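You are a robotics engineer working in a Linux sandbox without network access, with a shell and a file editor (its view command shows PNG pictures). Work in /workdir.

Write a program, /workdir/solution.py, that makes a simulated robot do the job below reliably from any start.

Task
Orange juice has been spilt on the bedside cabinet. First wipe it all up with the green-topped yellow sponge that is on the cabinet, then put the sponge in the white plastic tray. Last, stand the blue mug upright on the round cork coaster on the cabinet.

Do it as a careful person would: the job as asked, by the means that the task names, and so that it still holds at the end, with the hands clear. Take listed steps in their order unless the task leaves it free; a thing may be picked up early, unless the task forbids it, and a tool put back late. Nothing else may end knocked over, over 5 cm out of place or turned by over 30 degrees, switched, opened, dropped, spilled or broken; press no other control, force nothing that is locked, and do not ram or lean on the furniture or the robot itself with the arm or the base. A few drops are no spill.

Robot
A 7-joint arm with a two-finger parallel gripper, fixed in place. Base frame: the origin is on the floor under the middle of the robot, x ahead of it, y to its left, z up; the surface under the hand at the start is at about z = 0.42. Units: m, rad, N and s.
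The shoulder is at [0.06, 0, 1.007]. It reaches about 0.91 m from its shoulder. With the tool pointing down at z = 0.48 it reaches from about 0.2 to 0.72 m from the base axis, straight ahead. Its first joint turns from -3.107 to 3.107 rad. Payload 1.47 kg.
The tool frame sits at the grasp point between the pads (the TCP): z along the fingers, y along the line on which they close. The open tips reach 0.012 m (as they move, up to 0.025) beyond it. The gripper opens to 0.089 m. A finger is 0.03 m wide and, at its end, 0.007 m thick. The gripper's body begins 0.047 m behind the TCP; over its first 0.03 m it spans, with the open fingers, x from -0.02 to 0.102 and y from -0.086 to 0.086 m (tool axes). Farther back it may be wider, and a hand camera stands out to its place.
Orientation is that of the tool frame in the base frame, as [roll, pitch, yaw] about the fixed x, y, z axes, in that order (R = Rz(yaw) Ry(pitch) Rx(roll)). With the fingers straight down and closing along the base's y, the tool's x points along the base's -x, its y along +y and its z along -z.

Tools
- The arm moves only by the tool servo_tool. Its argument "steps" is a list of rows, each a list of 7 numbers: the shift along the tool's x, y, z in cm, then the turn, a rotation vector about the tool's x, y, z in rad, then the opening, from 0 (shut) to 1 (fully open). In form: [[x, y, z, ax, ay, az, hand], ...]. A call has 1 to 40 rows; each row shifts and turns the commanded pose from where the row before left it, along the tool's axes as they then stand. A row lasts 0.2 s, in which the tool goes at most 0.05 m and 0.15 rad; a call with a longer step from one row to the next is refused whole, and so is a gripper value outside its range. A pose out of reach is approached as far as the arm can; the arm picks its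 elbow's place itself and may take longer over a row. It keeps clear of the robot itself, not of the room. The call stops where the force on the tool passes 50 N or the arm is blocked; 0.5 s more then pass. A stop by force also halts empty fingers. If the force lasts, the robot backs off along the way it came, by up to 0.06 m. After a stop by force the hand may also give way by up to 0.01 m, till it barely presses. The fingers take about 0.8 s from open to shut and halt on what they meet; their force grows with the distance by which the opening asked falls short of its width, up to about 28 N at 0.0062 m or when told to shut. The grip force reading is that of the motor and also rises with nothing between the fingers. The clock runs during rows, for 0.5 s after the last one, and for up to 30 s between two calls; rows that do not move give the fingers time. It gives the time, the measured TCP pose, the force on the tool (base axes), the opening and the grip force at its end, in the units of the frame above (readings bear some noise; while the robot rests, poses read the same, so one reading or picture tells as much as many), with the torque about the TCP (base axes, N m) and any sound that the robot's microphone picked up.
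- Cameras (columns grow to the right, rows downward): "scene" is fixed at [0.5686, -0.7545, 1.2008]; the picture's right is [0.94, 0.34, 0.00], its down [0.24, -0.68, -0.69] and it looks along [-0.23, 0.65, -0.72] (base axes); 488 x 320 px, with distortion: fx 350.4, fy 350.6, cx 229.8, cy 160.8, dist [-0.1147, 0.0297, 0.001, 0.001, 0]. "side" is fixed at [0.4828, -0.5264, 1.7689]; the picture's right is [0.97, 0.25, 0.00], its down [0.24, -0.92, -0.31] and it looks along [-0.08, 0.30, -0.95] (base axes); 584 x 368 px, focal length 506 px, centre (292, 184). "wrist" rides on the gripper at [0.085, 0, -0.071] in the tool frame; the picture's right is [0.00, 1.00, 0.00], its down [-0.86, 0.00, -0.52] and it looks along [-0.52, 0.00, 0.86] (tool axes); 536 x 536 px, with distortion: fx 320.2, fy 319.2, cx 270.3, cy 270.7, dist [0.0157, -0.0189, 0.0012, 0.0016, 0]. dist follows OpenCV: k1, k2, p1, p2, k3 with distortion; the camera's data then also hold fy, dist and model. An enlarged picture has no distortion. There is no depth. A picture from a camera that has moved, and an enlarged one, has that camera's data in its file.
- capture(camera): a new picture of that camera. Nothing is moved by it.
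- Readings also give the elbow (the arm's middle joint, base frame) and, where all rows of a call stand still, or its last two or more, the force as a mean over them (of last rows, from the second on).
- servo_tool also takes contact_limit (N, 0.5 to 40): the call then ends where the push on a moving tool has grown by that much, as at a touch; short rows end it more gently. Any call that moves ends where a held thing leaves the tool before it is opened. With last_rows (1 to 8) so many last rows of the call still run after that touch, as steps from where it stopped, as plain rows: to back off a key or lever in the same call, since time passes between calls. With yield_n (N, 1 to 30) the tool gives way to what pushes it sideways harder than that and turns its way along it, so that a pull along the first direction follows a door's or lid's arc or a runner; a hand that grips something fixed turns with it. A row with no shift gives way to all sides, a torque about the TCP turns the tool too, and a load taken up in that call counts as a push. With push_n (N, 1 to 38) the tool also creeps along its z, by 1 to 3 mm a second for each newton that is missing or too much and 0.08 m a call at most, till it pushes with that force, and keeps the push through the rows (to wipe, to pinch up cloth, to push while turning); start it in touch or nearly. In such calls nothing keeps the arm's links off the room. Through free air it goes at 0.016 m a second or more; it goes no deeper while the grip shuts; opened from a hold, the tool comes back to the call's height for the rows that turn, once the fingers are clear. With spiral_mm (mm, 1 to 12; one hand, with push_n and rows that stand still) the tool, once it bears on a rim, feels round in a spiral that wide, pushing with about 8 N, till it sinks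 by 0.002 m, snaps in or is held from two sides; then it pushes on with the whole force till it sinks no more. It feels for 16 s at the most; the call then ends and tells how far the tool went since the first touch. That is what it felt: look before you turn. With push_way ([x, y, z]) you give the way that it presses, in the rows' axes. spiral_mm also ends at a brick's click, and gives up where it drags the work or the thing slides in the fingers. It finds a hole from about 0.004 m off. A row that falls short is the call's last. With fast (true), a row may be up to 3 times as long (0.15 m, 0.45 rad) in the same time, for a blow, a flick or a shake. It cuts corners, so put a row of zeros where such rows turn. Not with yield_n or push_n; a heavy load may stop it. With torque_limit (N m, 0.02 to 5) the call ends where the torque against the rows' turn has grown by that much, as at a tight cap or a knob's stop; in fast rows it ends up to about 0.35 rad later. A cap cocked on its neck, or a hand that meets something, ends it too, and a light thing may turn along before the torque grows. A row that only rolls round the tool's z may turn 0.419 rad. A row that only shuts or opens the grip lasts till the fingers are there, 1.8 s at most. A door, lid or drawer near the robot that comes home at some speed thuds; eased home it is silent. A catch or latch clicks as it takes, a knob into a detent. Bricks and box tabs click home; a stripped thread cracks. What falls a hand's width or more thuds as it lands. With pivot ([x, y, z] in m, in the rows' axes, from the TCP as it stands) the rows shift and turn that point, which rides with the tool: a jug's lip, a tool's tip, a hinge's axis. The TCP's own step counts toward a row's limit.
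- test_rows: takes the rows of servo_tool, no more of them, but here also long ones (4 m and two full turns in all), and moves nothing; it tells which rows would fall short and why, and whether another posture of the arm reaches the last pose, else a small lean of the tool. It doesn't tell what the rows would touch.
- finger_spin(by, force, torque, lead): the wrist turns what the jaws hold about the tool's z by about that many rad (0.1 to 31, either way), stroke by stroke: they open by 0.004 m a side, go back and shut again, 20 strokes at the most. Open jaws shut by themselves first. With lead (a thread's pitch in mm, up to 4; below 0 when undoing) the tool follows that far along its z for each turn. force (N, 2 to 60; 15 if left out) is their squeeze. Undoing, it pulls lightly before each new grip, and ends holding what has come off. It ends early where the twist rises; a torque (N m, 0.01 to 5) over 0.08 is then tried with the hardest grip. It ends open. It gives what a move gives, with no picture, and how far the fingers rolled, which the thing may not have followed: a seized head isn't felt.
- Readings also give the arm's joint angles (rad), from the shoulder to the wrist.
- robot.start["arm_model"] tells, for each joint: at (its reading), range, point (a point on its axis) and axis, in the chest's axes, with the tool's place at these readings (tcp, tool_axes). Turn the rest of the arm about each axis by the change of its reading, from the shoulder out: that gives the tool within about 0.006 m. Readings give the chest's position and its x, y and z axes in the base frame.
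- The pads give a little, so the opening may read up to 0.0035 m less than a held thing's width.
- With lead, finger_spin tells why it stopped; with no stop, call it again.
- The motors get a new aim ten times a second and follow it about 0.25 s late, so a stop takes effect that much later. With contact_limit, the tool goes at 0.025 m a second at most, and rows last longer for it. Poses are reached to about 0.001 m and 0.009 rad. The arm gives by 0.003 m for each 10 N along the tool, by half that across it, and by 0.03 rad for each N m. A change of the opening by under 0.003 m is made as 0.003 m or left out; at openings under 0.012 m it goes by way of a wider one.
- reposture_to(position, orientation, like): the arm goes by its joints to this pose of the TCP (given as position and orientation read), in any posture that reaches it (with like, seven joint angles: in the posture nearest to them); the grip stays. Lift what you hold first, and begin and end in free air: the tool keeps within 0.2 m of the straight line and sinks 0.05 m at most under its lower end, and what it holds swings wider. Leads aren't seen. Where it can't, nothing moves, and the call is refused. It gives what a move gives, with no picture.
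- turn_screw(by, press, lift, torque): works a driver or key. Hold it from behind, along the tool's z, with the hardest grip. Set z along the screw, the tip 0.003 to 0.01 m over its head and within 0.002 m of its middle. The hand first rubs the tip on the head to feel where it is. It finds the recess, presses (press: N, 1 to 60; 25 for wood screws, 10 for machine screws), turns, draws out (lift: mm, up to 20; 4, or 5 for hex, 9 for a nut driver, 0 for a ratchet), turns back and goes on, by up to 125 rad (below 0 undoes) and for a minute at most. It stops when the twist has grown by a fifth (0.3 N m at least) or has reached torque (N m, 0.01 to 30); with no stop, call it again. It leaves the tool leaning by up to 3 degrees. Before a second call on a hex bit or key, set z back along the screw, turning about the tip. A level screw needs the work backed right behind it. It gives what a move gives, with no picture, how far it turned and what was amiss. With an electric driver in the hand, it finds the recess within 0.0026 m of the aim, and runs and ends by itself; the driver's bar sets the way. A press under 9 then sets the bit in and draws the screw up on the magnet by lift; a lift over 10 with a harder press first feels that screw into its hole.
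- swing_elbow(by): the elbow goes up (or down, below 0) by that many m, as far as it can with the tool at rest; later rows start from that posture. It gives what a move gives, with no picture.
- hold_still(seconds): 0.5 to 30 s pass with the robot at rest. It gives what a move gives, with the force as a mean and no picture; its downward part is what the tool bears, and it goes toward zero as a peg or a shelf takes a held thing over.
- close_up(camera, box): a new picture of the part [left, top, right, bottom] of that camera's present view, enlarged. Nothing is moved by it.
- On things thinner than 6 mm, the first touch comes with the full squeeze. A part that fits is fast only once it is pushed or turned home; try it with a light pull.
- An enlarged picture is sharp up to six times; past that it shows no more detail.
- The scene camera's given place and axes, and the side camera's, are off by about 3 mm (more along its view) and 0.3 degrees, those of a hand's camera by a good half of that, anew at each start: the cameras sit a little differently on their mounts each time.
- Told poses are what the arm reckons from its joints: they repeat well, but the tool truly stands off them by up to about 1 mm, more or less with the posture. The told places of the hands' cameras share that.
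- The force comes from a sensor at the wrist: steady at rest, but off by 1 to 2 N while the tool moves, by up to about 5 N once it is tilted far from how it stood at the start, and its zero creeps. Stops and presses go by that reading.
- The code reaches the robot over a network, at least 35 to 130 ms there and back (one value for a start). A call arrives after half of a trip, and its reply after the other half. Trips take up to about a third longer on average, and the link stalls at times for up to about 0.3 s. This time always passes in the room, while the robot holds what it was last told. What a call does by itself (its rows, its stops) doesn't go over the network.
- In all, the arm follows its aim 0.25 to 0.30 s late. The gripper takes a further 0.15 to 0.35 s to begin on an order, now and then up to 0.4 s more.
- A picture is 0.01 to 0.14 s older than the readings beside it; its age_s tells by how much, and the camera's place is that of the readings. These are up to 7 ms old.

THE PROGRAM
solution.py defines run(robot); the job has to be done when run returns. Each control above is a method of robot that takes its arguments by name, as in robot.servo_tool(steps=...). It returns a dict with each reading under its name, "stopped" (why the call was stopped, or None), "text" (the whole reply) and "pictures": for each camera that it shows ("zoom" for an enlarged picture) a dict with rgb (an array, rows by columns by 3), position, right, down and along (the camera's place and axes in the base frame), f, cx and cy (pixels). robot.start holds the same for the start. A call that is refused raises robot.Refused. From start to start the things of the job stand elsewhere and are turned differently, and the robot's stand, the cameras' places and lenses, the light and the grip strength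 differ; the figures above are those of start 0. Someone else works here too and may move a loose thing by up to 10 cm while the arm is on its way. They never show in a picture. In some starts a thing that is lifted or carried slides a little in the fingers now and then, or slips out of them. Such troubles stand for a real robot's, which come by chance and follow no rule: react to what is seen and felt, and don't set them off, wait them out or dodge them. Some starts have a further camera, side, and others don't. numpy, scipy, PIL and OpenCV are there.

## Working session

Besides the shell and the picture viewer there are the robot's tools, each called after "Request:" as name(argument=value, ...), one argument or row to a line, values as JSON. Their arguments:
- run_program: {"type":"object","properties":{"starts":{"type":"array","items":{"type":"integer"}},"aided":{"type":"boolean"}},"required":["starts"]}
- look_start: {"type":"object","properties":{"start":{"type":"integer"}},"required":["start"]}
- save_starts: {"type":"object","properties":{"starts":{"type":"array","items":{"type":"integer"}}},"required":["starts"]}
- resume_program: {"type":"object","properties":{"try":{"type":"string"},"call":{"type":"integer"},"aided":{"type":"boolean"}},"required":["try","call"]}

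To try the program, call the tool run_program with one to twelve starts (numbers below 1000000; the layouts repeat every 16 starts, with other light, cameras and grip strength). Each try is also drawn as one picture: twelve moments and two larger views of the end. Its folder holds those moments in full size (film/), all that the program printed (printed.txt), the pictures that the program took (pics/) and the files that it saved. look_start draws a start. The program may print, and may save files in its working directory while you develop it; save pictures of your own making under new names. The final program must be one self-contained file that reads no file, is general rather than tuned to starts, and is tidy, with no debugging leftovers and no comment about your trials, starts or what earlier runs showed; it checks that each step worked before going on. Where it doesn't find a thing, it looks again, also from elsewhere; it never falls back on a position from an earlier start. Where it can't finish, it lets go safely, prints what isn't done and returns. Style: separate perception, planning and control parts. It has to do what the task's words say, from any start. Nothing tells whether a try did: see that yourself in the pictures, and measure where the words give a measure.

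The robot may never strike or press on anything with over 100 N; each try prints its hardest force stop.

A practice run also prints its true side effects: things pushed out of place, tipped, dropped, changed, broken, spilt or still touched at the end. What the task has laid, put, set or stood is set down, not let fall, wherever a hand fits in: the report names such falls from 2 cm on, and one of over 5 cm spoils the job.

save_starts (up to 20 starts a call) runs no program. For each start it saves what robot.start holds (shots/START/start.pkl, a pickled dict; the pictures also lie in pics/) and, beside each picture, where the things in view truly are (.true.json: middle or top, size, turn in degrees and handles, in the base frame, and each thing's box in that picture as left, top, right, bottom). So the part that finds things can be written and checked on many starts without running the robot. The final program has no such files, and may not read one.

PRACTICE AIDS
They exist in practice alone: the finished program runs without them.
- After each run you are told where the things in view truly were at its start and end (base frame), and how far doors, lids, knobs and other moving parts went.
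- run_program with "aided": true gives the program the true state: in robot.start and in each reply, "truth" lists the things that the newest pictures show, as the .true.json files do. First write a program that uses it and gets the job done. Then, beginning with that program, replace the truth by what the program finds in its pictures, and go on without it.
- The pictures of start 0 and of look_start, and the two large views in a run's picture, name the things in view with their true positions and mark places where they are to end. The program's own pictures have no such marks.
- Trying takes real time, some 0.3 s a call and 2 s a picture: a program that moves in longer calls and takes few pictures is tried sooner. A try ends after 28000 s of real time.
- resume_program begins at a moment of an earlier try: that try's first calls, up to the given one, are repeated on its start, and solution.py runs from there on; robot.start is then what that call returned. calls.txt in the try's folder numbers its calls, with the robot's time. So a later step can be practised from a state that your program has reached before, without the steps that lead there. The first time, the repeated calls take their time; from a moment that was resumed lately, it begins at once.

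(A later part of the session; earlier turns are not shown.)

Request:
run_program(
  starts=[0,1,2,3,5,6,7,8,10,14,15],
  aided=true,
)

```text
start 0: the program ran to its end; ended at 173 s after 79 calls; force stops 0; side effects: none; picture: runs/017_start0/film.png
truly, at the start (base frame, m): sponge middle [0.53, 0.1, 0.436]; white plastic tray middle [0.5, -0.09, 0.45], turned -90.0 degrees; mug middle [0.398, -0.405, 0.467], turned 13.0 degrees; coaster top [0.635, 0.146, 0.426], turned 97.0 degrees; room light switch middle [0.687, 0.0, 0.553], turned to 7.0 degrees (shut -7.0, open 7.0); sofa light switch middle [0.687, -0.025, 0.553], turned to 7.0 degrees (shut -7.0, open 7.0); bed light switch middle [0.687, -0.051, 0.553], turned to 7.0 degrees (shut -7.0, open 7.0); reading light switch middle [0.687, -0.076, 0.553], turned to -7.0 degrees (shut -7.0, open 7.0); coaster middle [0.635, 0.146, 0.423], turned 97.0 degrees; fan switch middle [0.687, -0.102, 0.553], turned to -7.0 degrees (shut -7.0, open 7.0); checked cloth middle [0.506, -0.096, 0.429], its own corners [[0.418, 0.008, 0.427], [0.409, -0.011, 0.429], [0.461, 0.008, 0.426], [0.453, 0.014, 0.432]], 26% lying open; telephone line plug middle [0.686, -0.134, 0.523], turned -90.0 degrees
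truly, at the end (base frame, m): sponge middle [0.498, -0.08, 0.444]; white plastic tray middle [0.5, -0.09, 0.45], turned -90.0 degrees; mug middle [0.621, 0.16, 0.473], turned 137.0 degrees; coaster top [0.635, 0.146, 0.426], turned 96.0 degrees; room light switch middle [0.687, 0.0, 0.553], turned to 7.0 degrees (shut -7.0, open 7.0); sofa light switch middle [0.687, -0.025, 0.553], turned to 7.0 degrees (shut -7.0, open 7.0); bed light switch middle [0.687, -0.051, 0.553], turned to 7.0 degrees (shut -7.0, open 7.0); coaster middle [0.635, 0.146, 0.423], turned 96.0 degrees; reading light switch middle [0.687, -0.076, 0.553], turned to -7.0 degrees (shut -7.0, open 7.0); fan switch middle [0.687, -0.102, 0.553], turned to -7.0 degrees (shut -7.0, open 7.0); telephone line plug middle [0.686, -0.134, 0.523], turned -90.0 degrees; checked cloth middle [0.506, -0.096, 0.429], its own corners [[0.417, 0.009, 0.427], [0.408, -0.011, 0.428], [0.461, 0.008, 0.426], [0.452, 0.014, 0.432]], 26% lying open
truly, parts that move: room light switch turns from -7 (shut) to 7 (open) degrees: 7 at the start, 7 to 7 on the way, 7 at the end; sofa light switch turns from -7 (shut) to 7 (open) degrees: 7 at the start, 7 to 7 on the way, 7 at the end; bed light switch turns from -7 (shut) to 7 (open) degrees: 7 at the start, 7 to 7 on the way, 7 at the end; reading light switch turns from -7 (shut) to 7 (open) degrees: -7 at the start, -7 to -7 on the way, -7 at the end; fan switch turns from -7 (shut) to 7 (open) degrees: -7 at the start, -7 to -7 on the way, -7 at the end; star key slides from 0 (shut) to 2 (open) mm: -0 at the start, -0 to -0 on the way, -0 at the end; four key slides from 0 (shut) to 2 (open) mm: -0 at the start, -0 to -0 on the way, -0 at the end; one key slides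 from 0 (shut) to 2 (open) mm: -0 at the start, -0 to -0 on the way, -0 at the end
Done: the juice is wiped up, the sponge is in the tray and the mug stands on the coaster.

start 1: the program ran to its end; ended at 190 s after 82 calls; force stops 0; side effects: none; picture: runs/017_start1/film.png
truly, at the start (base frame, m): sponge middle [0.53, 0.1, 0.436]; white plastic tray middle [0.5, -0.09, 0.45], turned -90.0 degrees; mug middle [0.37, -0.398, 0.467], turned -90.0 degrees; coaster top [0.645, 0.239, 0.426], turned 8.0 degrees; checked cloth middle [0.506, -0.096, 0.429], its own corners [[0.418, 0.008, 0.427], [0.409, -0.011, 0.429], [0.461, 0.008, 0.426], [0.453, 0.014, 0.432]], 26% lying open; fan switch middle [0.687, -0.102, 0.553], turned to -7.0 degrees (shut -7.0, open 7.0); reading light switch middle [0.687, -0.077, 0.553], turned to -7.0 degrees (shut -7.0, open 7.0); bed light switch middle [0.687, -0.051, 0.553], turned to 7.0 degrees (shut -7.0, open 7.0); sofa light switch middle [0.687, -0.026, 0.553], turned to 7.0 degrees (shut -7.0, open 7.0); room light switch middle [0.687, 0.0, 0.553], turned to 7.0 degrees (shut -7.0, open 7.0); telephone line plug middle [0.686, -0.134, 0.523], turned -90.0 degrees; coiled handset cord middle [0.464, -0.297, 0.43]; telephone handset middle [0.588, -0.313, 0.466], turned -88.0 degrees; telephone line cord middle [0.655, -0.217, 0.435]; star key middle [0.523, -0.363, 0.45], slid to -0.0 (shut 0.0, open 0.002); seven key middle [0.539, -0.362, 0.451], slid to -0.0 (shut 0.0, open 0.002)
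truly, at the end (base frame, m): sponge middle [0.499, -0.082, 0.444]; white plastic tray middle [0.5, -0.09, 0.45], turned -90.0 degrees; mug middle [0.618, 0.234, 0.473], turned 175.0 degrees; coaster top [0.646, 0.239, 0.426], turned 8.0 degrees; room light switch middle [0.687, 0.0, 0.553], turned to 7.0 degrees (shut -7.0, open 7.0); sofa light switch middle [0.687, -0.026, 0.553], turned to 7.0 degrees (shut -7.0, open 7.0); bed light switch middle [0.687, -0.051, 0.553], turned to 7.0 degrees (shut -7.0, open 7.0); reading light switch middle [0.687, -0.077, 0.553], turned to -7.0 degrees (shut -7.0, open 7.0); fan switch middle [0.687, -0.102, 0.553], turned to -7.0 degrees (shut -7.0, open 7.0); coaster middle [0.646, 0.239, 0.423], turned 8.0 degrees; checked cloth middle [0.506, -0.096, 0.429], its own corners [[0.418, 0.008, 0.427], [0.408, -0.011, 0.428], [0.461, 0.008, 0.426], [0.453, 0.014, 0.432]], 26% lying open; telephone line cord middle [0.655, -0.217, 0.435]
truly, parts that move: fan switch turns from -7 (shut) to 7 (open) degrees: -7 at the start, -7 to -7 on the way, -7 at the end; reading light switch turns from -7 (shut) to 7 (open) degrees: -7 at the start, -7 to -7 on the way, -7 at the end; bed light switch turns from -7 (shut) to 7 (open) degrees: 7 at the start, 7 to 7 on the way, 7 at the end; sofa light switch turns from -7 (shut) to 7 (open) degrees: 7 at the start, 7 to 7 on the way, 7 at the end; room light switch turns from -7 (shut) to 7 (open) degrees: 7 at the start, 7 to 7 on the way, 7 at the end; star key slides from 0 (shut) to 2 (open) mm: -0 at the start, -0 to -0 on the way, -0 at the end; seven key slides from 0 (shut) to 2 (open) mm: -0 at the start, -0 to -0 on the way, -0 at the end; upper bedside drawer slides from 0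 (shut) to 260 (open) mm: 0 at the start, 0 to 0 on the way, 0 at the end
Done: the juice is wiped up, the sponge is in the tray and the mug stands on the coaster.

start 2: the program ran to its end; ended at 174 s after 79 calls; force stops 0; side effects: none; picture: runs/017_start2/film.png
truly, at the start (base frame, m): sponge middle [0.48, 0.1, 0.436]; white plastic tray middle [0.45, -0.09, 0.45], turned -90.0 degrees; mug middle [0.32, -0.398, 0.467], turned -90.0 degrees; coaster top [0.579, 0.163, 0.426], turned 94.0 degrees; room light switch middle [0.637, 0.0, 0.553], turned to 7.0 degrees (shut -7.0, open 7.0); sofa light switch middle [0.637, -0.026, 0.553], turned to 7.0 degrees (shut -7.0, open 7.0); bed light switch middle [0.637, -0.051, 0.553], turned to 7.0 degrees (shut -7.0, open 7.0); reading light switch middle [0.637, -0.077, 0.553], turned to -7.0 degrees (shut -7.0, open 7.0); fan switch middle [0.637, -0.102, 0.553], turned to -7.0 degrees (shut -7.0, open 7.0); checked cloth middle [0.456, -0.096, 0.429], its own corners [[0.368, 0.008, 0.427], [0.359, -0.011, 0.429], [0.411, 0.008, 0.426], [0.403, 0.014, 0.432]], 26% lying open; coaster middle [0.579, 0.163, 0.423], turned 94.0 degrees
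truly, at the end (base frame, m): sponge middle [0.449, -0.08, 0.444]; white plastic tray middle [0.45, -0.09, 0.45], turned -90.0 degrees; mug middle [0.571, 0.182, 0.473], turned 114.0 degrees; coaster top [0.58, 0.163, 0.426], turned 94.0 degrees; room light switch middle [0.637, 0.0, 0.553], turned to 7.0 degrees (shut -7.0, open 7.0); sofa light switch middle [0.637, -0.026, 0.553], turned to 7.0 degrees (shut -7.0, open 7.0); bed light switch middle [0.637, -0.051, 0.553], turned to 7.0 degrees (shut -7.0, open 7.0); coaster middle [0.58, 0.163, 0.423], turned 94.0 degrees; reading light switch middle [0.637, -0.077, 0.553], turned to -7.0 degrees (shut -7.0, open 7.0); fan switch middle [0.637, -0.102, 0.553], turned to -7.0 degrees (shut -7.0, open 7.0); telephone line plug middle [0.636, -0.134, 0.523], turned -90.0 degrees; checked cloth middle [0.456, -0.096, 0.429], its own corners [[0.368, 0.008, 0.427], [0.359, -0.011, 0.428], [0.411, 0.008, 0.426], [0.403, 0.014, 0.432]], 26% lying open
truly, parts that move: room light switch turns from -7 (shut) to 7 (open) degrees: 7 at the start, 7 to 7 on the way, 7 at the end; sofa light switch turns from -7 (shut) to 7 (open) degrees: 7 at the start, 7 to 7 on the way, 7 at the end; bed light switch turns from -7 (shut) to 7 (open) degrees: 7 at the start, 7 to 7 on the way, 7 at the end; reading light switch turns from -7 (shut) to 7 (open) degrees: -7 at the start, -7 to -7 on the way, -7 at the end; fan switch turns from -7 (shut) to 7 (open) degrees: -7 at the start, -7 to -7 on the way, -7 at the end; upper bedside drawer slides from 0 (shut) to 260 (open) mm: 0 at the start, 0 to 0 on the way, 0 at the end; zero key slides from 0 (shut) to 2 (open) mm: -0 at the start, -0 to -0 on the way, -0 at the end; eight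 key slides from 0 (shut) to 2 (open) mm: -0 at the start, -0 to -0 on the way, -0 at the end
Done: the juice is wiped up, the sponge is in the tray and the mug stands on the coaster.

start 3: the program ran to its end; ended at 196 s after 83 calls; force stops 0; side effects: none; picture: runs/017_start3/film.png
truly, at the start (base frame, m): sponge middle [0.41, 0.552, 0.436]; white plastic tray middle [0.523, 0.396, 0.45], turned -45.0 degrees; mug middle [0.674, 0.097, 0.467], turned -55.0 degrees; coaster top [0.34, 0.674, 0.426], turned 102.0 degrees
truly, at the end (base frame, m): sponge middle [0.516, 0.398, 0.444]; white plastic tray middle [0.523, 0.396, 0.45], turned -45.0 degrees; mug middle [0.341, 0.693, 0.473], turned 80.0 degrees; coaster top [0.34, 0.675, 0.426], turned 102.0 degrees; coaster middle [0.34, 0.675, 0.423], turned 102.0 degrees; room light switch middle [0.592, 0.592, 0.553], turned to 7.0 degrees (shut -7.0, open 7.0); sofa light switch middle [0.61, 0.574, 0.553], turned to 7.0 degrees (shut -7.0, open 7.0); bed light switch middle [0.628, 0.556, 0.553], turned to 7.0 degrees (shut -7.0, open 7.0); reading light switch middle [0.646, 0.538, 0.553], turned to -7.0 degrees (shut -7.0, open 7.0); fan switch middle [0.664, 0.52, 0.553], turned to -7.0 degrees (shut -7.0, open 7.0); checked cloth middle [0.531, 0.396, 0.429], its own corners [[0.395, 0.407, 0.427], [0.402, 0.387, 0.428], [0.426, 0.438, 0.426], [0.415, 0.436, 0.433]], 26% lying open
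truly, parts that move: room light switch turns from -7 (shut) to 7 (open) degrees: 7 at the start, 7 to 7 on the way, 7 at the end; sofa light switch turns from -7 (shut) to 7 (open) degrees: 7 at the start, 7 to 7 on the way, 7 at the end; bed light switch turns from -7 (shut) to 7 (open) degrees: 7 at the start, 7 to 7 on the way, 7 at the end; reading light switch turns from -7 (shut) to 7 (open) degrees: -7 at the start, -7 to -7 on the way, -7 at the end; fan switch turns from -7 (shut) to 7 (open) degrees: -7 at the start, -7 to -7 on the way, -7 at the end; lower bedside drawer slides from 0 (shut) to 260 (open) mm: 0 at the start, 0 to 0 on the way, 0 at the end; four key slides from 0 (shut) to 2 (open) mm: -0 at the start, -0 to -0 on the way, -0 at the end; one key slides from 0 (shut) to 2 (open) mm: -0 at the start, -0 to -0 on the way, -0 at the end
Done: the juice is wiped up, the sponge is in the tray and the mug stands on the coaster.

start 5: the program ran to its end; ended at 199 s after 113 calls; force stops 0; side effects: none; picture: runs/017_start5/film.png
truly, at the start (base frame, m): sponge middle [0.43, 0.1, 0.436]; white plastic tray middle [0.4, -0.09, 0.45], turned -90.0 degrees; mug middle [0.277, -0.383, 0.467], turned -9.0 degrees; coaster top [0.437, 0.221, 0.426], turned -86.0 degrees; room light switch middle [0.587, 0.0, 0.553], turned to 7.0 degrees (shut -7.0, open 7.0); sofa light switch middle [0.587, -0.026, 0.553], turned to 7.0 degrees (shut -7.0, open 7.0); bed light switch middle [0.587, -0.051, 0.553], turned to 7.0 degrees (shut -7.0, open 7.0); reading light switch middle [0.587, -0.077, 0.553], turned to -7.0 degrees (shut -7.0, open 7.0); fan switch middle [0.587, -0.102, 0.553], turned to -7.0 degrees (shut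 -7.0, open 7.0); coaster middle [0.437, 0.221, 0.423], turned -86.0 degrees; telephone line plug middle [0.586, -0.134, 0.523], turned -90.0 degrees; checked cloth middle [0.406, -0.096, 0.429], its own corners [[0.318, 0.008, 0.427], [0.309, -0.011, 0.429], [0.361, 0.008, 0.426], [0.353, 0.014, 0.432]], 26% lying open; telephone line cord middle [0.555, -0.217, 0.435]
truly, at the end (base frame, m): sponge middle [0.266, 0.169, 0.436]; white plastic tray middle [0.4, -0.09, 0.45], turned -90.0 degrees; mug middle [0.277, -0.383, 0.467], turned -9.0 degrees; coaster top [0.437, 0.221, 0.426], turned -86.0 degrees; coaster middle [0.437, 0.221, 0.423], turned -86.0 degrees; checked cloth middle [0.406, -0.096, 0.429], its own corners [[0.318, 0.008, 0.427], [0.309, -0.011, 0.429], [0.361, 0.008, 0.426], [0.353, 0.014, 0.432]], 26% lying open; room light switch middle [0.587, 0.0, 0.553], turned to 7.0 degrees (shut -7.0, open 7.0); sofa light switch middle [0.587, -0.026, 0.553], turned to 7.0 degrees (shut -7.0, open 7.0); bed light switch middle [0.587, -0.051, 0.553], turned to 7.0 degrees (shut -7.0, open 7.0); lower bedside drawer middle [0.366, 0.015, 0.122], slid to 0.0 (shut 0.0, open 0.26); reading light switch middle [0.587, -0.077, 0.553], turned to -7.0 degrees (shut -7.0, open 7.0); fan switch middle [0.587, -0.102, 0.553], turned to -7.0 degrees (shut -7.0, open 7.0)
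truly, parts that move: room light switch turns from -7 (shut) to 7 (open) degrees: 7 at the start, 7 to 7 on the way, 7 at the end; sofa light switch turns from -7 (shut) to 7 (open) degrees: 7 at the start, 7 to 7 on the way, 7 at the end; bed light switch turns from -7 (shut) to 7 (open) degrees: 7 at the start, 7 to 7 on the way, 7 at the end; reading light switch turns from -7 (shut) to 7 (open) degrees: -7 at the start, -7 to -7 on the way, -7 at the end; fan switch turns from -7 (shut) to 7 (open) degrees: -7 at the start, -7 to -7 on the way, -7 at the end; lower bedside drawer slides from 0 (shut) to 260 (open) mm: 0 at the start, 0 to 0 on the way, 0 at the end
Setback: the wiping stopped in row 8: the arm was blocked (arm near the robot's body); the commanded pose is now the measured one
Setback: the wiping stopped in row 17: the arm was blocked (arm near the robot's body); the commanded pose is now the measured one
Setback: the wiping stopped in row 18: the arm was blocked (arm near the robot's body); the commanded pose is now the measured one
Setback: the wiping stopped in row 1: the arm was blocked (arm near the robot's body); the commanded pose is now the measured one
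Setback: the wiping stopped in row 1: the arm was blocked (arm near the robot's body); the commanded pose is now the measured one
Setback: the arm did not get where it was sent
Setback: the arm stopped in row 1: the arm was blocked (arm near the robot's body); the commanded pose is now the measured one
Setback: the arm stopped in row 1: the arm was blocked (arm near the robot's body); the commanded pose is now the measured one
Setback: the arm did not get where it was sent
Setback: the arm did not get where it was sent
Setback: the arm did not get where it was sent
Setback: the arm did not get where it was sent
Setback: the arm did not get where it was sent
Setback: the arm did not get where it was sent
Setback: the arm did not get where it was sent
Setback: the arm did not get where it was sent
Setback: the arm did not get where it was sent
Setback: the arm did not get where it was sent
Setback: the arm did not get where it was sent
Setback: the arm did not get where it was sent
Setback: the arm did not get where it was sent
Setback: the arm did not get where it was sent
Setback: the arm did not get where it was sent
Setback: the arm did not get where it was sent
Not done: wiping up the juice; putting the sponge in the tray; standing the mug on the coaster

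start 6: the program ran to its end; ended at 200 s after 87 calls; force stops 0; side effects: none; picture: runs/017_start6/film.png
truly, at the start (base frame, m): sponge middle [0.493, 0.102, 0.436]; white plastic tray middle [0.45, -0.09, 0.45], turned -90.0 degrees; mug middle [0.32, -0.398, 0.467], turned -90.0 degrees; coaster top [0.538, 0.242, 0.426], turned 160.0 degrees; fan switch middle [0.637, -0.102, 0.553], turned to -7.0 degrees (shut -7.0, open 7.0); reading light switch middle [0.637, -0.077, 0.553], turned to -7.0 degrees (shut -7.0, open 7.0); bed light switch middle [0.637, -0.051, 0.553], turned to 7.0 degrees (shut -7.0, open 7.0); telephone line plug middle [0.636, -0.134, 0.523], turned -90.0 degrees; sofa light switch middle [0.637, -0.026, 0.553], turned to 7.0 degrees (shut -7.0, open 7.0); checked cloth middle [0.456, -0.096, 0.429], its own corners [[0.368, 0.008, 0.427], [0.359, -0.011, 0.429], [0.411, 0.008, 0.426], [0.403, 0.014, 0.432]], 26% lying open; room light switch middle [0.637, 0.0, 0.553], turned to 7.0 degrees (shut -7.0, open 7.0); telephone handset middle [0.538, -0.313, 0.466], turned -88.0 degrees; coiled handset cord middle [0.414, -0.297, 0.43]; star key middle [0.473, -0.363, 0.45], slid to -0.0 (shut 0.0, open 0.002); seven key middle [0.489, -0.362, 0.451], slid to -0.0 (shut 0.0, open 0.002); four key middle [0.504, -0.362, 0.453], slid to -0.0 (shut 0.0, open 0.002)
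truly, at the end (base frame, m): sponge middle [0.449, -0.085, 0.444]; white plastic tray middle [0.45, -0.09, 0.45], turned -90.0 degrees; mug middle [0.523, 0.233, 0.473], turned -156.0 degrees; coaster top [0.538, 0.242, 0.426], turned 160.0 degrees; room light switch middle [0.637, 0.0, 0.553], turned to 7.0 degrees (shut -7.0, open 7.0); coaster middle [0.538, 0.242, 0.423], turned 160.0 degrees; sofa light switch middle [0.637, -0.026, 0.553], turned to 7.0 degrees (shut -7.0, open 7.0); bed light switch middle [0.637, -0.051, 0.553], turned to 7.0 degrees (shut -7.0, open 7.0); reading light switch middle [0.637, -0.077, 0.553], turned to -7.0 degrees (shut -7.0, open 7.0); fan switch middle [0.637, -0.102, 0.553], turned to -7.0 degrees (shut -7.0, open 7.0); checked cloth middle [0.456, -0.096, 0.429], its own corners [[0.368, 0.008, 0.427], [0.359, -0.011, 0.428], [0.411, 0.008, 0.426], [0.403, 0.014, 0.432]], 26% lying open
truly, parts that move: fan switch turns from -7 (shut) to 7 (open) degrees: -7 at the start, -7 to -7 on the way, -7 at the end; reading light switch turns from -7 (shut) to 7 (open) degrees: -7 at the start, -7 to -7 on the way, -7 at the end; bed light switch turns from -7 (shut) to 7 (open) degrees: 7 at the start, 7 to 7 on the way, 7 at the end; sofa light switch turns from -7 (shut) to 7 (open) degrees: 7 at the start, 7 to 7 on the way, 7 at the end; room light switch turns from -7 (shut) to 7 (open) degrees: 7 at the start, 7 to 7 on the way, 7 at the end; star key slides from 0 (shut) to 2 (open) mm: -0 at the start, -0 to -0 on the way, -0 at the end; seven key slides from 0 (shut) to 2 (open) mm: -0 at the start, -0 to -0 on the way, -0 at the end; four key slides from 0 (shut) to 2 (open) mm: -0 at the start, -0 to -0 on the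 way, -0 at the end
Done: the juice is wiped up, the sponge is in the tray and the mug stands on the coaster.

start 7: the program ran to its end; ended at 169 s after 79 calls; force stops 0; side effects: none; picture: runs/017_start7/film.png
truly, at the start (base frame, m): sponge middle [0.53, 0.1, 0.436]; white plastic tray middle [0.5, -0.09, 0.45], turned -90.0 degrees; mug middle [0.362, -0.408, 0.467], turned -164.0 degrees; coaster top [0.541, 0.218, 0.426], turned 86.0 degrees; room light switch middle [0.687, 0.0, 0.553], turned to 7.0 degrees (shut -7.0, open 7.0); sofa light switch middle [0.687, -0.026, 0.553], turned to 7.0 degrees (shut -7.0, open 7.0); bed light switch middle [0.687, -0.051, 0.553], turned to 7.0 degrees (shut -7.0, open 7.0); reading light switch middle [0.687, -0.077, 0.553], turned to -7.0 degrees (shut -7.0, open 7.0); fan switch middle [0.687, -0.102, 0.553], turned to -7.0 degrees (shut -7.0, open 7.0); telephone line plug middle [0.686, -0.134, 0.523], turned -90.0 degrees; checked cloth middle [0.506, -0.096, 0.429], its own corners [[0.418, 0.008, 0.427], [0.409, -0.011, 0.429], [0.461, 0.008, 0.426], [0.453, 0.014, 0.432]], 26% lying open; coaster middle [0.541, 0.218, 0.423], turned 86.0 degrees
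truly, at the end (base frame, m): sponge middle [0.499, -0.084, 0.444]; white plastic tray middle [0.5, -0.09, 0.45], turned -90.0 degrees; mug middle [0.53, 0.21, 0.473], turned -149.0 degrees; coaster top [0.541, 0.218, 0.426], turned 86.0 degrees; coaster middle [0.541, 0.218, 0.423], turned 86.0 degrees; room light switch middle [0.687, 0.0, 0.553], turned to 7.0 degrees (shut -7.0, open 7.0); sofa light switch middle [0.687, -0.026, 0.553], turned to 7.0 degrees (shut -7.0, open 7.0); bed light switch middle [0.687, -0.051, 0.553], turned to 7.0 degrees (shut -7.0, open 7.0); reading light switch middle [0.687, -0.077, 0.553], turned to -7.0 degrees (shut -7.0, open 7.0); fan switch middle [0.687, -0.102, 0.553], turned to -7.0 degrees (shut -7.0, open 7.0); telephone line plug middle [0.686, -0.134, 0.523], turned -90.0 degrees; checked cloth middle [0.506, -0.096, 0.429], its own corners [[0.418, 0.008, 0.427], [0.409, -0.011, 0.428], [0.461, 0.008, 0.426], [0.452, 0.014, 0.432]], 26% lying open
truly, parts that move: room light switch turns from -7 (shut) to 7 (open) degrees: 7 at the start, 7 to 7 on the way, 7 at the end; sofa light switch turns from -7 (shut) to 7 (open) degrees: 7 at the start, 7 to 7 on the way, 7 at the end; bed light switch turns from -7 (shut) to 7 (open) degrees: 7 at the start, 7 to 7 on the way, 7 at the end; reading light switch turns from -7 (shut) to 7 (open) degrees: -7 at the start, -7 to -7 on the way, -7 at the end; fan switch turns from -7 (shut) to 7 (open) degrees: -7 at the start, -7 to -7 on the way, -7 at the end; upper bedside drawer slides from 0 (shut) to 260 (open) mm: 0 at the start, 0 to 0 on the way, 0 at the end; lower bedside drawer slides from 0 (shut) to 260 (open) mm: 0 at the start, 0 to 0 on the way, 0 at the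 end; eight key slides from 0 (shut) to 2 (open) mm: -0 at the start, -0 to -0 on the way, -0 at the end
Done: the juice is wiped up, the sponge is in the tray and the mug stands on the coaster.

start 8: the program ran to its end; ended at 181 s after 80 calls; force stops 0; side effects: none; picture: runs/017_start8/film.png
truly, at the start (base frame, m): sponge middle [0.581, 0.119, 0.436]; white plastic tray middle [0.5, -0.09, 0.45], turned -90.0 degrees; mug middle [0.396, -0.408, 0.467], turned 167.0 degrees; coaster top [0.562, 0.236, 0.426], turned -89.0 degrees; coaster middle [0.562, 0.236, 0.423], turned -89.0 degrees; room light switch middle [0.687, 0.0, 0.553], turned to 7.0 degrees (shut -7.0, open 7.0); sofa light switch middle [0.687, -0.026, 0.553], turned to 7.0 degrees (shut -7.0, open 7.0); bed light switch middle [0.687, -0.051, 0.553], turned to 7.0 degrees (shut -7.0, open 7.0); reading light switch middle [0.687, -0.077, 0.553], turned to -7.0 degrees (shut -7.0, open 7.0); fan switch middle [0.687, -0.102, 0.553], turned to -7.0 degrees (shut -7.0, open 7.0); checked cloth middle [0.506, -0.096, 0.429], its own corners [[0.418, 0.008, 0.427], [0.409, -0.011, 0.429], [0.461, 0.008, 0.426], [0.453, 0.014, 0.432]], 26% lying open
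truly, at the end (base frame, m): sponge middle [0.504, -0.082, 0.444]; white plastic tray middle [0.5, -0.09, 0.45], turned -90.0 degrees; mug middle [0.55, 0.246, 0.473], turned 137.0 degrees; coaster top [0.562, 0.236, 0.426], turned -89.0 degrees; room light switch middle [0.687, 0.0, 0.553], turned to 7.0 degrees (shut -7.0, open 7.0); coaster middle [0.562, 0.236, 0.423], turned -89.0 degrees; sofa light switch middle [0.687, -0.026, 0.553], turned to 7.0 degrees (shut -7.0, open 7.0); bed light switch middle [0.687, -0.051, 0.553], turned to 7.0 degrees (shut -7.0, open 7.0); reading light switch middle [0.687, -0.077, 0.553], turned to -7.0 degrees (shut -7.0, open 7.0); fan switch middle [0.687, -0.102, 0.553], turned to -7.0 degrees (shut -7.0, open 7.0); checked cloth middle [0.506, -0.096, 0.429], its own corners [[0.417, 0.009, 0.427], [0.408, -0.011, 0.428], [0.461, 0.008, 0.426], [0.452, 0.014, 0.433]], 26% lying open
truly, parts that move: room light switch turns from -7 (shut) to 7 (open) degrees: 7 at the start, 7 to 7 on the way, 7 at the end; sofa light switch turns from -7 (shut) to 7 (open) degrees: 7 at the start, 7 to 7 on the way, 7 at the end; bed light switch turns from -7 (shut) to 7 (open) degrees: 7 at the start, 7 to 7 on the way, 7 at the end; reading light switch turns from -7 (shut) to 7 (open) degrees: -7 at the start, -7 to -7 on the way, -7 at the end; fan switch turns from -7 (shut) to 7 (open) degrees: -7 at the start, -7 to -7 on the way, -7 at the end; eight key slides from 0 (shut) to 2 (open) mm: -0 at the start, -0 to -0 on the way, -0 at the end; zero key slides from 0 (shut) to 2 (open) mm: -0 at the start, -0 to -0 on the way, -0 at the end; star key slides from 0 (shut) to 2 (open) mm: -0 at the start, -0 to -0 on the way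, -0 at the end
Done: the juice is wiped up, the sponge is in the tray and the mug stands on the coaster.

start 10: the program ran to its end; ended at 198 s after 84 calls; force stops 0; side effects: none; picture: runs/017_start10/film.png
truly, at the start (base frame, m): sponge middle [0.528, 0.099, 0.436]; white plastic tray middle [0.45, -0.09, 0.45], turned -90.0 degrees; mug middle [0.309, -0.424, 0.467], turned -1.0 degrees; coaster top [0.509, 0.209, 0.426], turned 0.0 degrees; coaster middle [0.509, 0.209, 0.423], turned 0.0 degrees
truly, at the end (base frame, m): sponge middle [0.451, -0.084, 0.444]; white plastic tray middle [0.45, -0.09, 0.45], turned -90.0 degrees; mug middle [0.525, 0.192, 0.473], turned -50.0 degrees; coaster top [0.509, 0.209, 0.426], turned 0.0 degrees; room light switch middle [0.637, 0.0, 0.553], turned to 7.0 degrees (shut -7.0, open 7.0); sofa light switch middle [0.637, -0.026, 0.553], turned to 7.0 degrees (shut -7.0, open 7.0); coaster middle [0.509, 0.209, 0.423], turned 0.0 degrees; bed light switch middle [0.637, -0.051, 0.553], turned to 7.0 degrees (shut -7.0, open 7.0); reading light switch middle [0.637, -0.077, 0.553], turned to -7.0 degrees (shut -7.0, open 7.0); fan switch middle [0.637, -0.102, 0.553], turned to -7.0 degrees (shut -7.0, open 7.0); telephone line plug middle [0.636, -0.134, 0.523], turned -90.0 degrees; checked cloth middle [0.455, -0.096, 0.429], its own corners [[0.367, 0.008, 0.427], [0.358, -0.011, 0.429], [0.41, 0.008, 0.426], [0.402, 0.014, 0.433]], 26% lying open
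truly, parts that move: room light switch turns from -7 (shut) to 7 (open) degrees: 7 at the start, 7 to 7 on the way, 7 at the end; sofa light switch turns from -7 (shut) to 7 (open) degrees: 7 at the start, 7 to 7 on the way, 7 at the end; bed light switch turns from -7 (shut) to 7 (open) degrees: 7 at the start, 7 to 7 on the way, 7 at the end; reading light switch turns from -7 (shut) to 7 (open) degrees: -7 at the start, -7 to -7 on the way, -7 at the end; fan switch turns from -7 (shut) to 7 (open) degrees: -7 at the start, -7 to -7 on the way, -7 at the end; seven key slides from 0 (shut) to 2 (open) mm: -0 at the start, -0 to -0 on the way, -0 at the end; four key slides from 0 (shut) to 2 (open) mm: -0 at the start, -0 to -0 on the way, -0 at the end; star key slides from 0 (shut) to 2 (open) mm: -0 at the start, -0 to -0 on the way, -0 at the end
Done: the juice is wiped up, the sponge is in the tray and the mug stands on the coaster.

start 14: the program ran to its end; ended at 191 s after 84 calls; force stops 0; side effects: none; picture: runs/017_start14/film.png
truly, at the start (base frame, m): sponge middle [0.48, 0.1, 0.436]; white plastic tray middle [0.45, -0.09, 0.45], turned -90.0 degrees; mug middle [0.32, -0.398, 0.467], turned -90.0 degrees; coaster top [0.482, 0.234, 0.426], turned -38.0 degrees; fan switch middle [0.637, -0.102, 0.553], turned to -7.0 degrees (shut -7.0, open 7.0); reading light switch middle [0.637, -0.077, 0.553], turned to -7.0 degrees (shut -7.0, open 7.0); bed light switch middle [0.637, -0.051, 0.553], turned to 7.0 degrees (shut -7.0, open 7.0); checked cloth middle [0.456, -0.096, 0.429], its own corners [[0.368, 0.008, 0.427], [0.359, -0.011, 0.429], [0.411, 0.008, 0.426], [0.403, 0.014, 0.432]], 26% lying open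; sofa light switch middle [0.637, -0.026, 0.553], turned to 7.0 degrees (shut -7.0, open 7.0); telephone line plug middle [0.636, -0.134, 0.523], turned -90.0 degrees; room light switch middle [0.637, 0.0, 0.553], turned to 7.0 degrees (shut -7.0, open 7.0); coiled handset cord middle [0.414, -0.297, 0.43]; telephone handset middle [0.538, -0.313, 0.466], turned -88.0 degrees; telephone line cord middle [0.605, -0.217, 0.435]; star key middle [0.473, -0.363, 0.45], slid to -0.0 (shut 0.0, open 0.002); seven key middle [0.489, -0.362, 0.451], slid to -0.0 (shut 0.0, open 0.002)
truly, at the end (base frame, m): sponge middle [0.448, -0.082, 0.444]; white plastic tray middle [0.45, -0.09, 0.45], turned -90.0 degrees; mug middle [0.464, 0.23, 0.473], turned -160.0 degrees; coaster top [0.483, 0.234, 0.426], turned -38.0 degrees; coaster middle [0.483, 0.234, 0.423], turned -38.0 degrees; room light switch middle [0.637, 0.0, 0.553], turned to 7.0 degrees (shut -7.0, open 7.0); sofa light switch middle [0.637, -0.026, 0.553], turned to 7.0 degrees (shut -7.0, open 7.0); bed light switch middle [0.637, -0.051, 0.553], turned to 7.0 degrees (shut -7.0, open 7.0); reading light switch middle [0.637, -0.077, 0.553], turned to -7.0 degrees (shut -7.0, open 7.0); fan switch middle [0.637, -0.102, 0.553], turned to -7.0 degrees (shut -7.0, open 7.0); checked cloth middle [0.456, -0.096, 0.429], its own corners [[0.368, 0.008, 0.427], [0.359, -0.011, 0.428], [0.411, 0.008, 0.426], [0.403, 0.014, 0.432]], 26% lying open
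truly, parts that move: fan switch turns from -7 (shut) to 7 (open) degrees: -7 at the start, -7 to -7 on the way, -7 at the end; reading light switch turns from -7 (shut) to 7 (open) degrees: -7 at the start, -7 to -7 on the way, -7 at the end; bed light switch turns from -7 (shut) to 7 (open) degrees: 7 at the start, 7 to 7 on the way, 7 at the end; sofa light switch turns from -7 (shut) to 7 (open) degrees: 7 at the start, 7 to 7 on the way, 7 at the end; room light switch turns from -7 (shut) to 7 (open) degrees: 7 at the start, 7 to 7 on the way, 7 at the end; star key slides from 0 (shut) to 2 (open) mm: -0 at the start, -0 to -0 on the way, -0 at the end; seven key slides from 0 (shut) to 2 (open) mm: -0 at the start, -0 to -0 on the way, -0 at the end; upper bedside drawer slides from 0 (shut) to 260 (open) mm: 0 at the start, 0 to 0 on the way, 0 at the end
Done: the juice is wiped up, the sponge is in the tray and the mug stands on the coaster.

start 15: the program ran to its end; ended at 188 s after 83 calls; force stops 0; side effects: none; picture: runs/017_start15/film.png
truly, at the start (base frame, m): sponge middle [0.467, 0.093, 0.436]; white plastic tray middle [0.45, -0.09, 0.45], turned -90.0 degrees; mug middle [0.346, -0.396, 0.467], turned 17.0 degrees; coaster top [0.475, 0.206, 0.426], turned 166.0 degrees; sofa light switch middle [0.637, -0.026, 0.553], turned to 7.0 degrees (shut -7.0, open 7.0); room light switch middle [0.637, 0.0, 0.553], turned to 7.0 degrees (shut -7.0, open 7.0); bed light switch middle [0.637, -0.051, 0.553], turned to 7.0 degrees (shut -7.0, open 7.0); reading light switch middle [0.637, -0.077, 0.553], turned to -7.0 degrees (shut -7.0, open 7.0); fan switch middle [0.637, -0.102, 0.553], turned to -7.0 degrees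 (shut -7.0, open 7.0); telephone line plug middle [0.636, -0.134, 0.523], turned -90.0 degrees; checked cloth middle [0.456, -0.096, 0.429], its own corners [[0.368, 0.008, 0.427], [0.359, -0.011, 0.429], [0.411, 0.008, 0.426], [0.403, 0.014, 0.432]], 26% lying open; coaster middle [0.475, 0.206, 0.423], turned 166.0 degrees; telephone line cord middle [0.605, -0.217, 0.435]; telephone handset middle [0.538, -0.313, 0.466], turned -88.0 degrees; coiled handset cord middle [0.414, -0.297, 0.43]; upper bedside drawer middle [0.416, 0.015, 0.285], slid to 0.0 (shut 0.0, open 0.26)
truly, at the end (base frame, m): sponge middle [0.442, -0.083, 0.444]; white plastic tray middle [0.45, -0.09, 0.45], turned -90.0 degrees; mug middle [0.492, 0.212, 0.473], turned 12.0 degrees; coaster top [0.475, 0.206, 0.426], turned 166.0 degrees; room light switch middle [0.637, 0.0, 0.553], turned to 7.0 degrees (shut -7.0, open 7.0); coaster middle [0.475, 0.206, 0.423], turned 166.0 degrees; sofa light switch middle [0.637, -0.026, 0.553], turned to 7.0 degrees (shut -7.0, open 7.0); bed light switch middle [0.637, -0.051, 0.553], turned to 7.0 degrees (shut -7.0, open 7.0); reading light switch middle [0.637, -0.077, 0.553], turned to -7.0 degrees (shut -7.0, open 7.0); fan switch middle [0.637, -0.102, 0.553], turned to -7.0 degrees (shut -7.0, open 7.0); checked cloth middle [0.456, -0.096, 0.429], its own corners [[0.368, 0.008, 0.427], [0.358, -0.011, 0.429], [0.411, 0.008, 0.426], [0.403, 0.014, 0.432]], 26% lying open
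truly, parts that move: sofa light switch turns from -7 (shut) to 7 (open) degrees: 7 at the start, 7 to 7 on the way, 7 at the end; room light switch turns from -7 (shut) to 7 (open) degrees: 7 at the start, 7 to 7 on the way, 7 at the end; bed light switch turns from -7 (shut) to 7 (open) degrees: 7 at the start, 7 to 7 on the way, 7 at the end; reading light switch turns from -7 (shut) to 7 (open) degrees: -7 at the start, -7 to -7 on the way, -7 at the end; fan switch turns from -7 (shut) to 7 (open) degrees: -7 at the start, -7 to -7 on the way, -7 at the end; upper bedside drawer slides from 0 (shut) to 260 (open) mm: 0 at the start, 0 to 0 on the way, 0 at the end; lower bedside drawer slides from 0 (shut) to 260 (open) mm: 0 at the start, 0 to 0 on the way, 0 at the end; eight key slides from 0 (shut) to 2 (open) mm: -0 at the start, -0 to -0 on the way, -0 at the end
Done: the juice is wiped up, the sponge is in the tray and the mug stands on the coaster.
```

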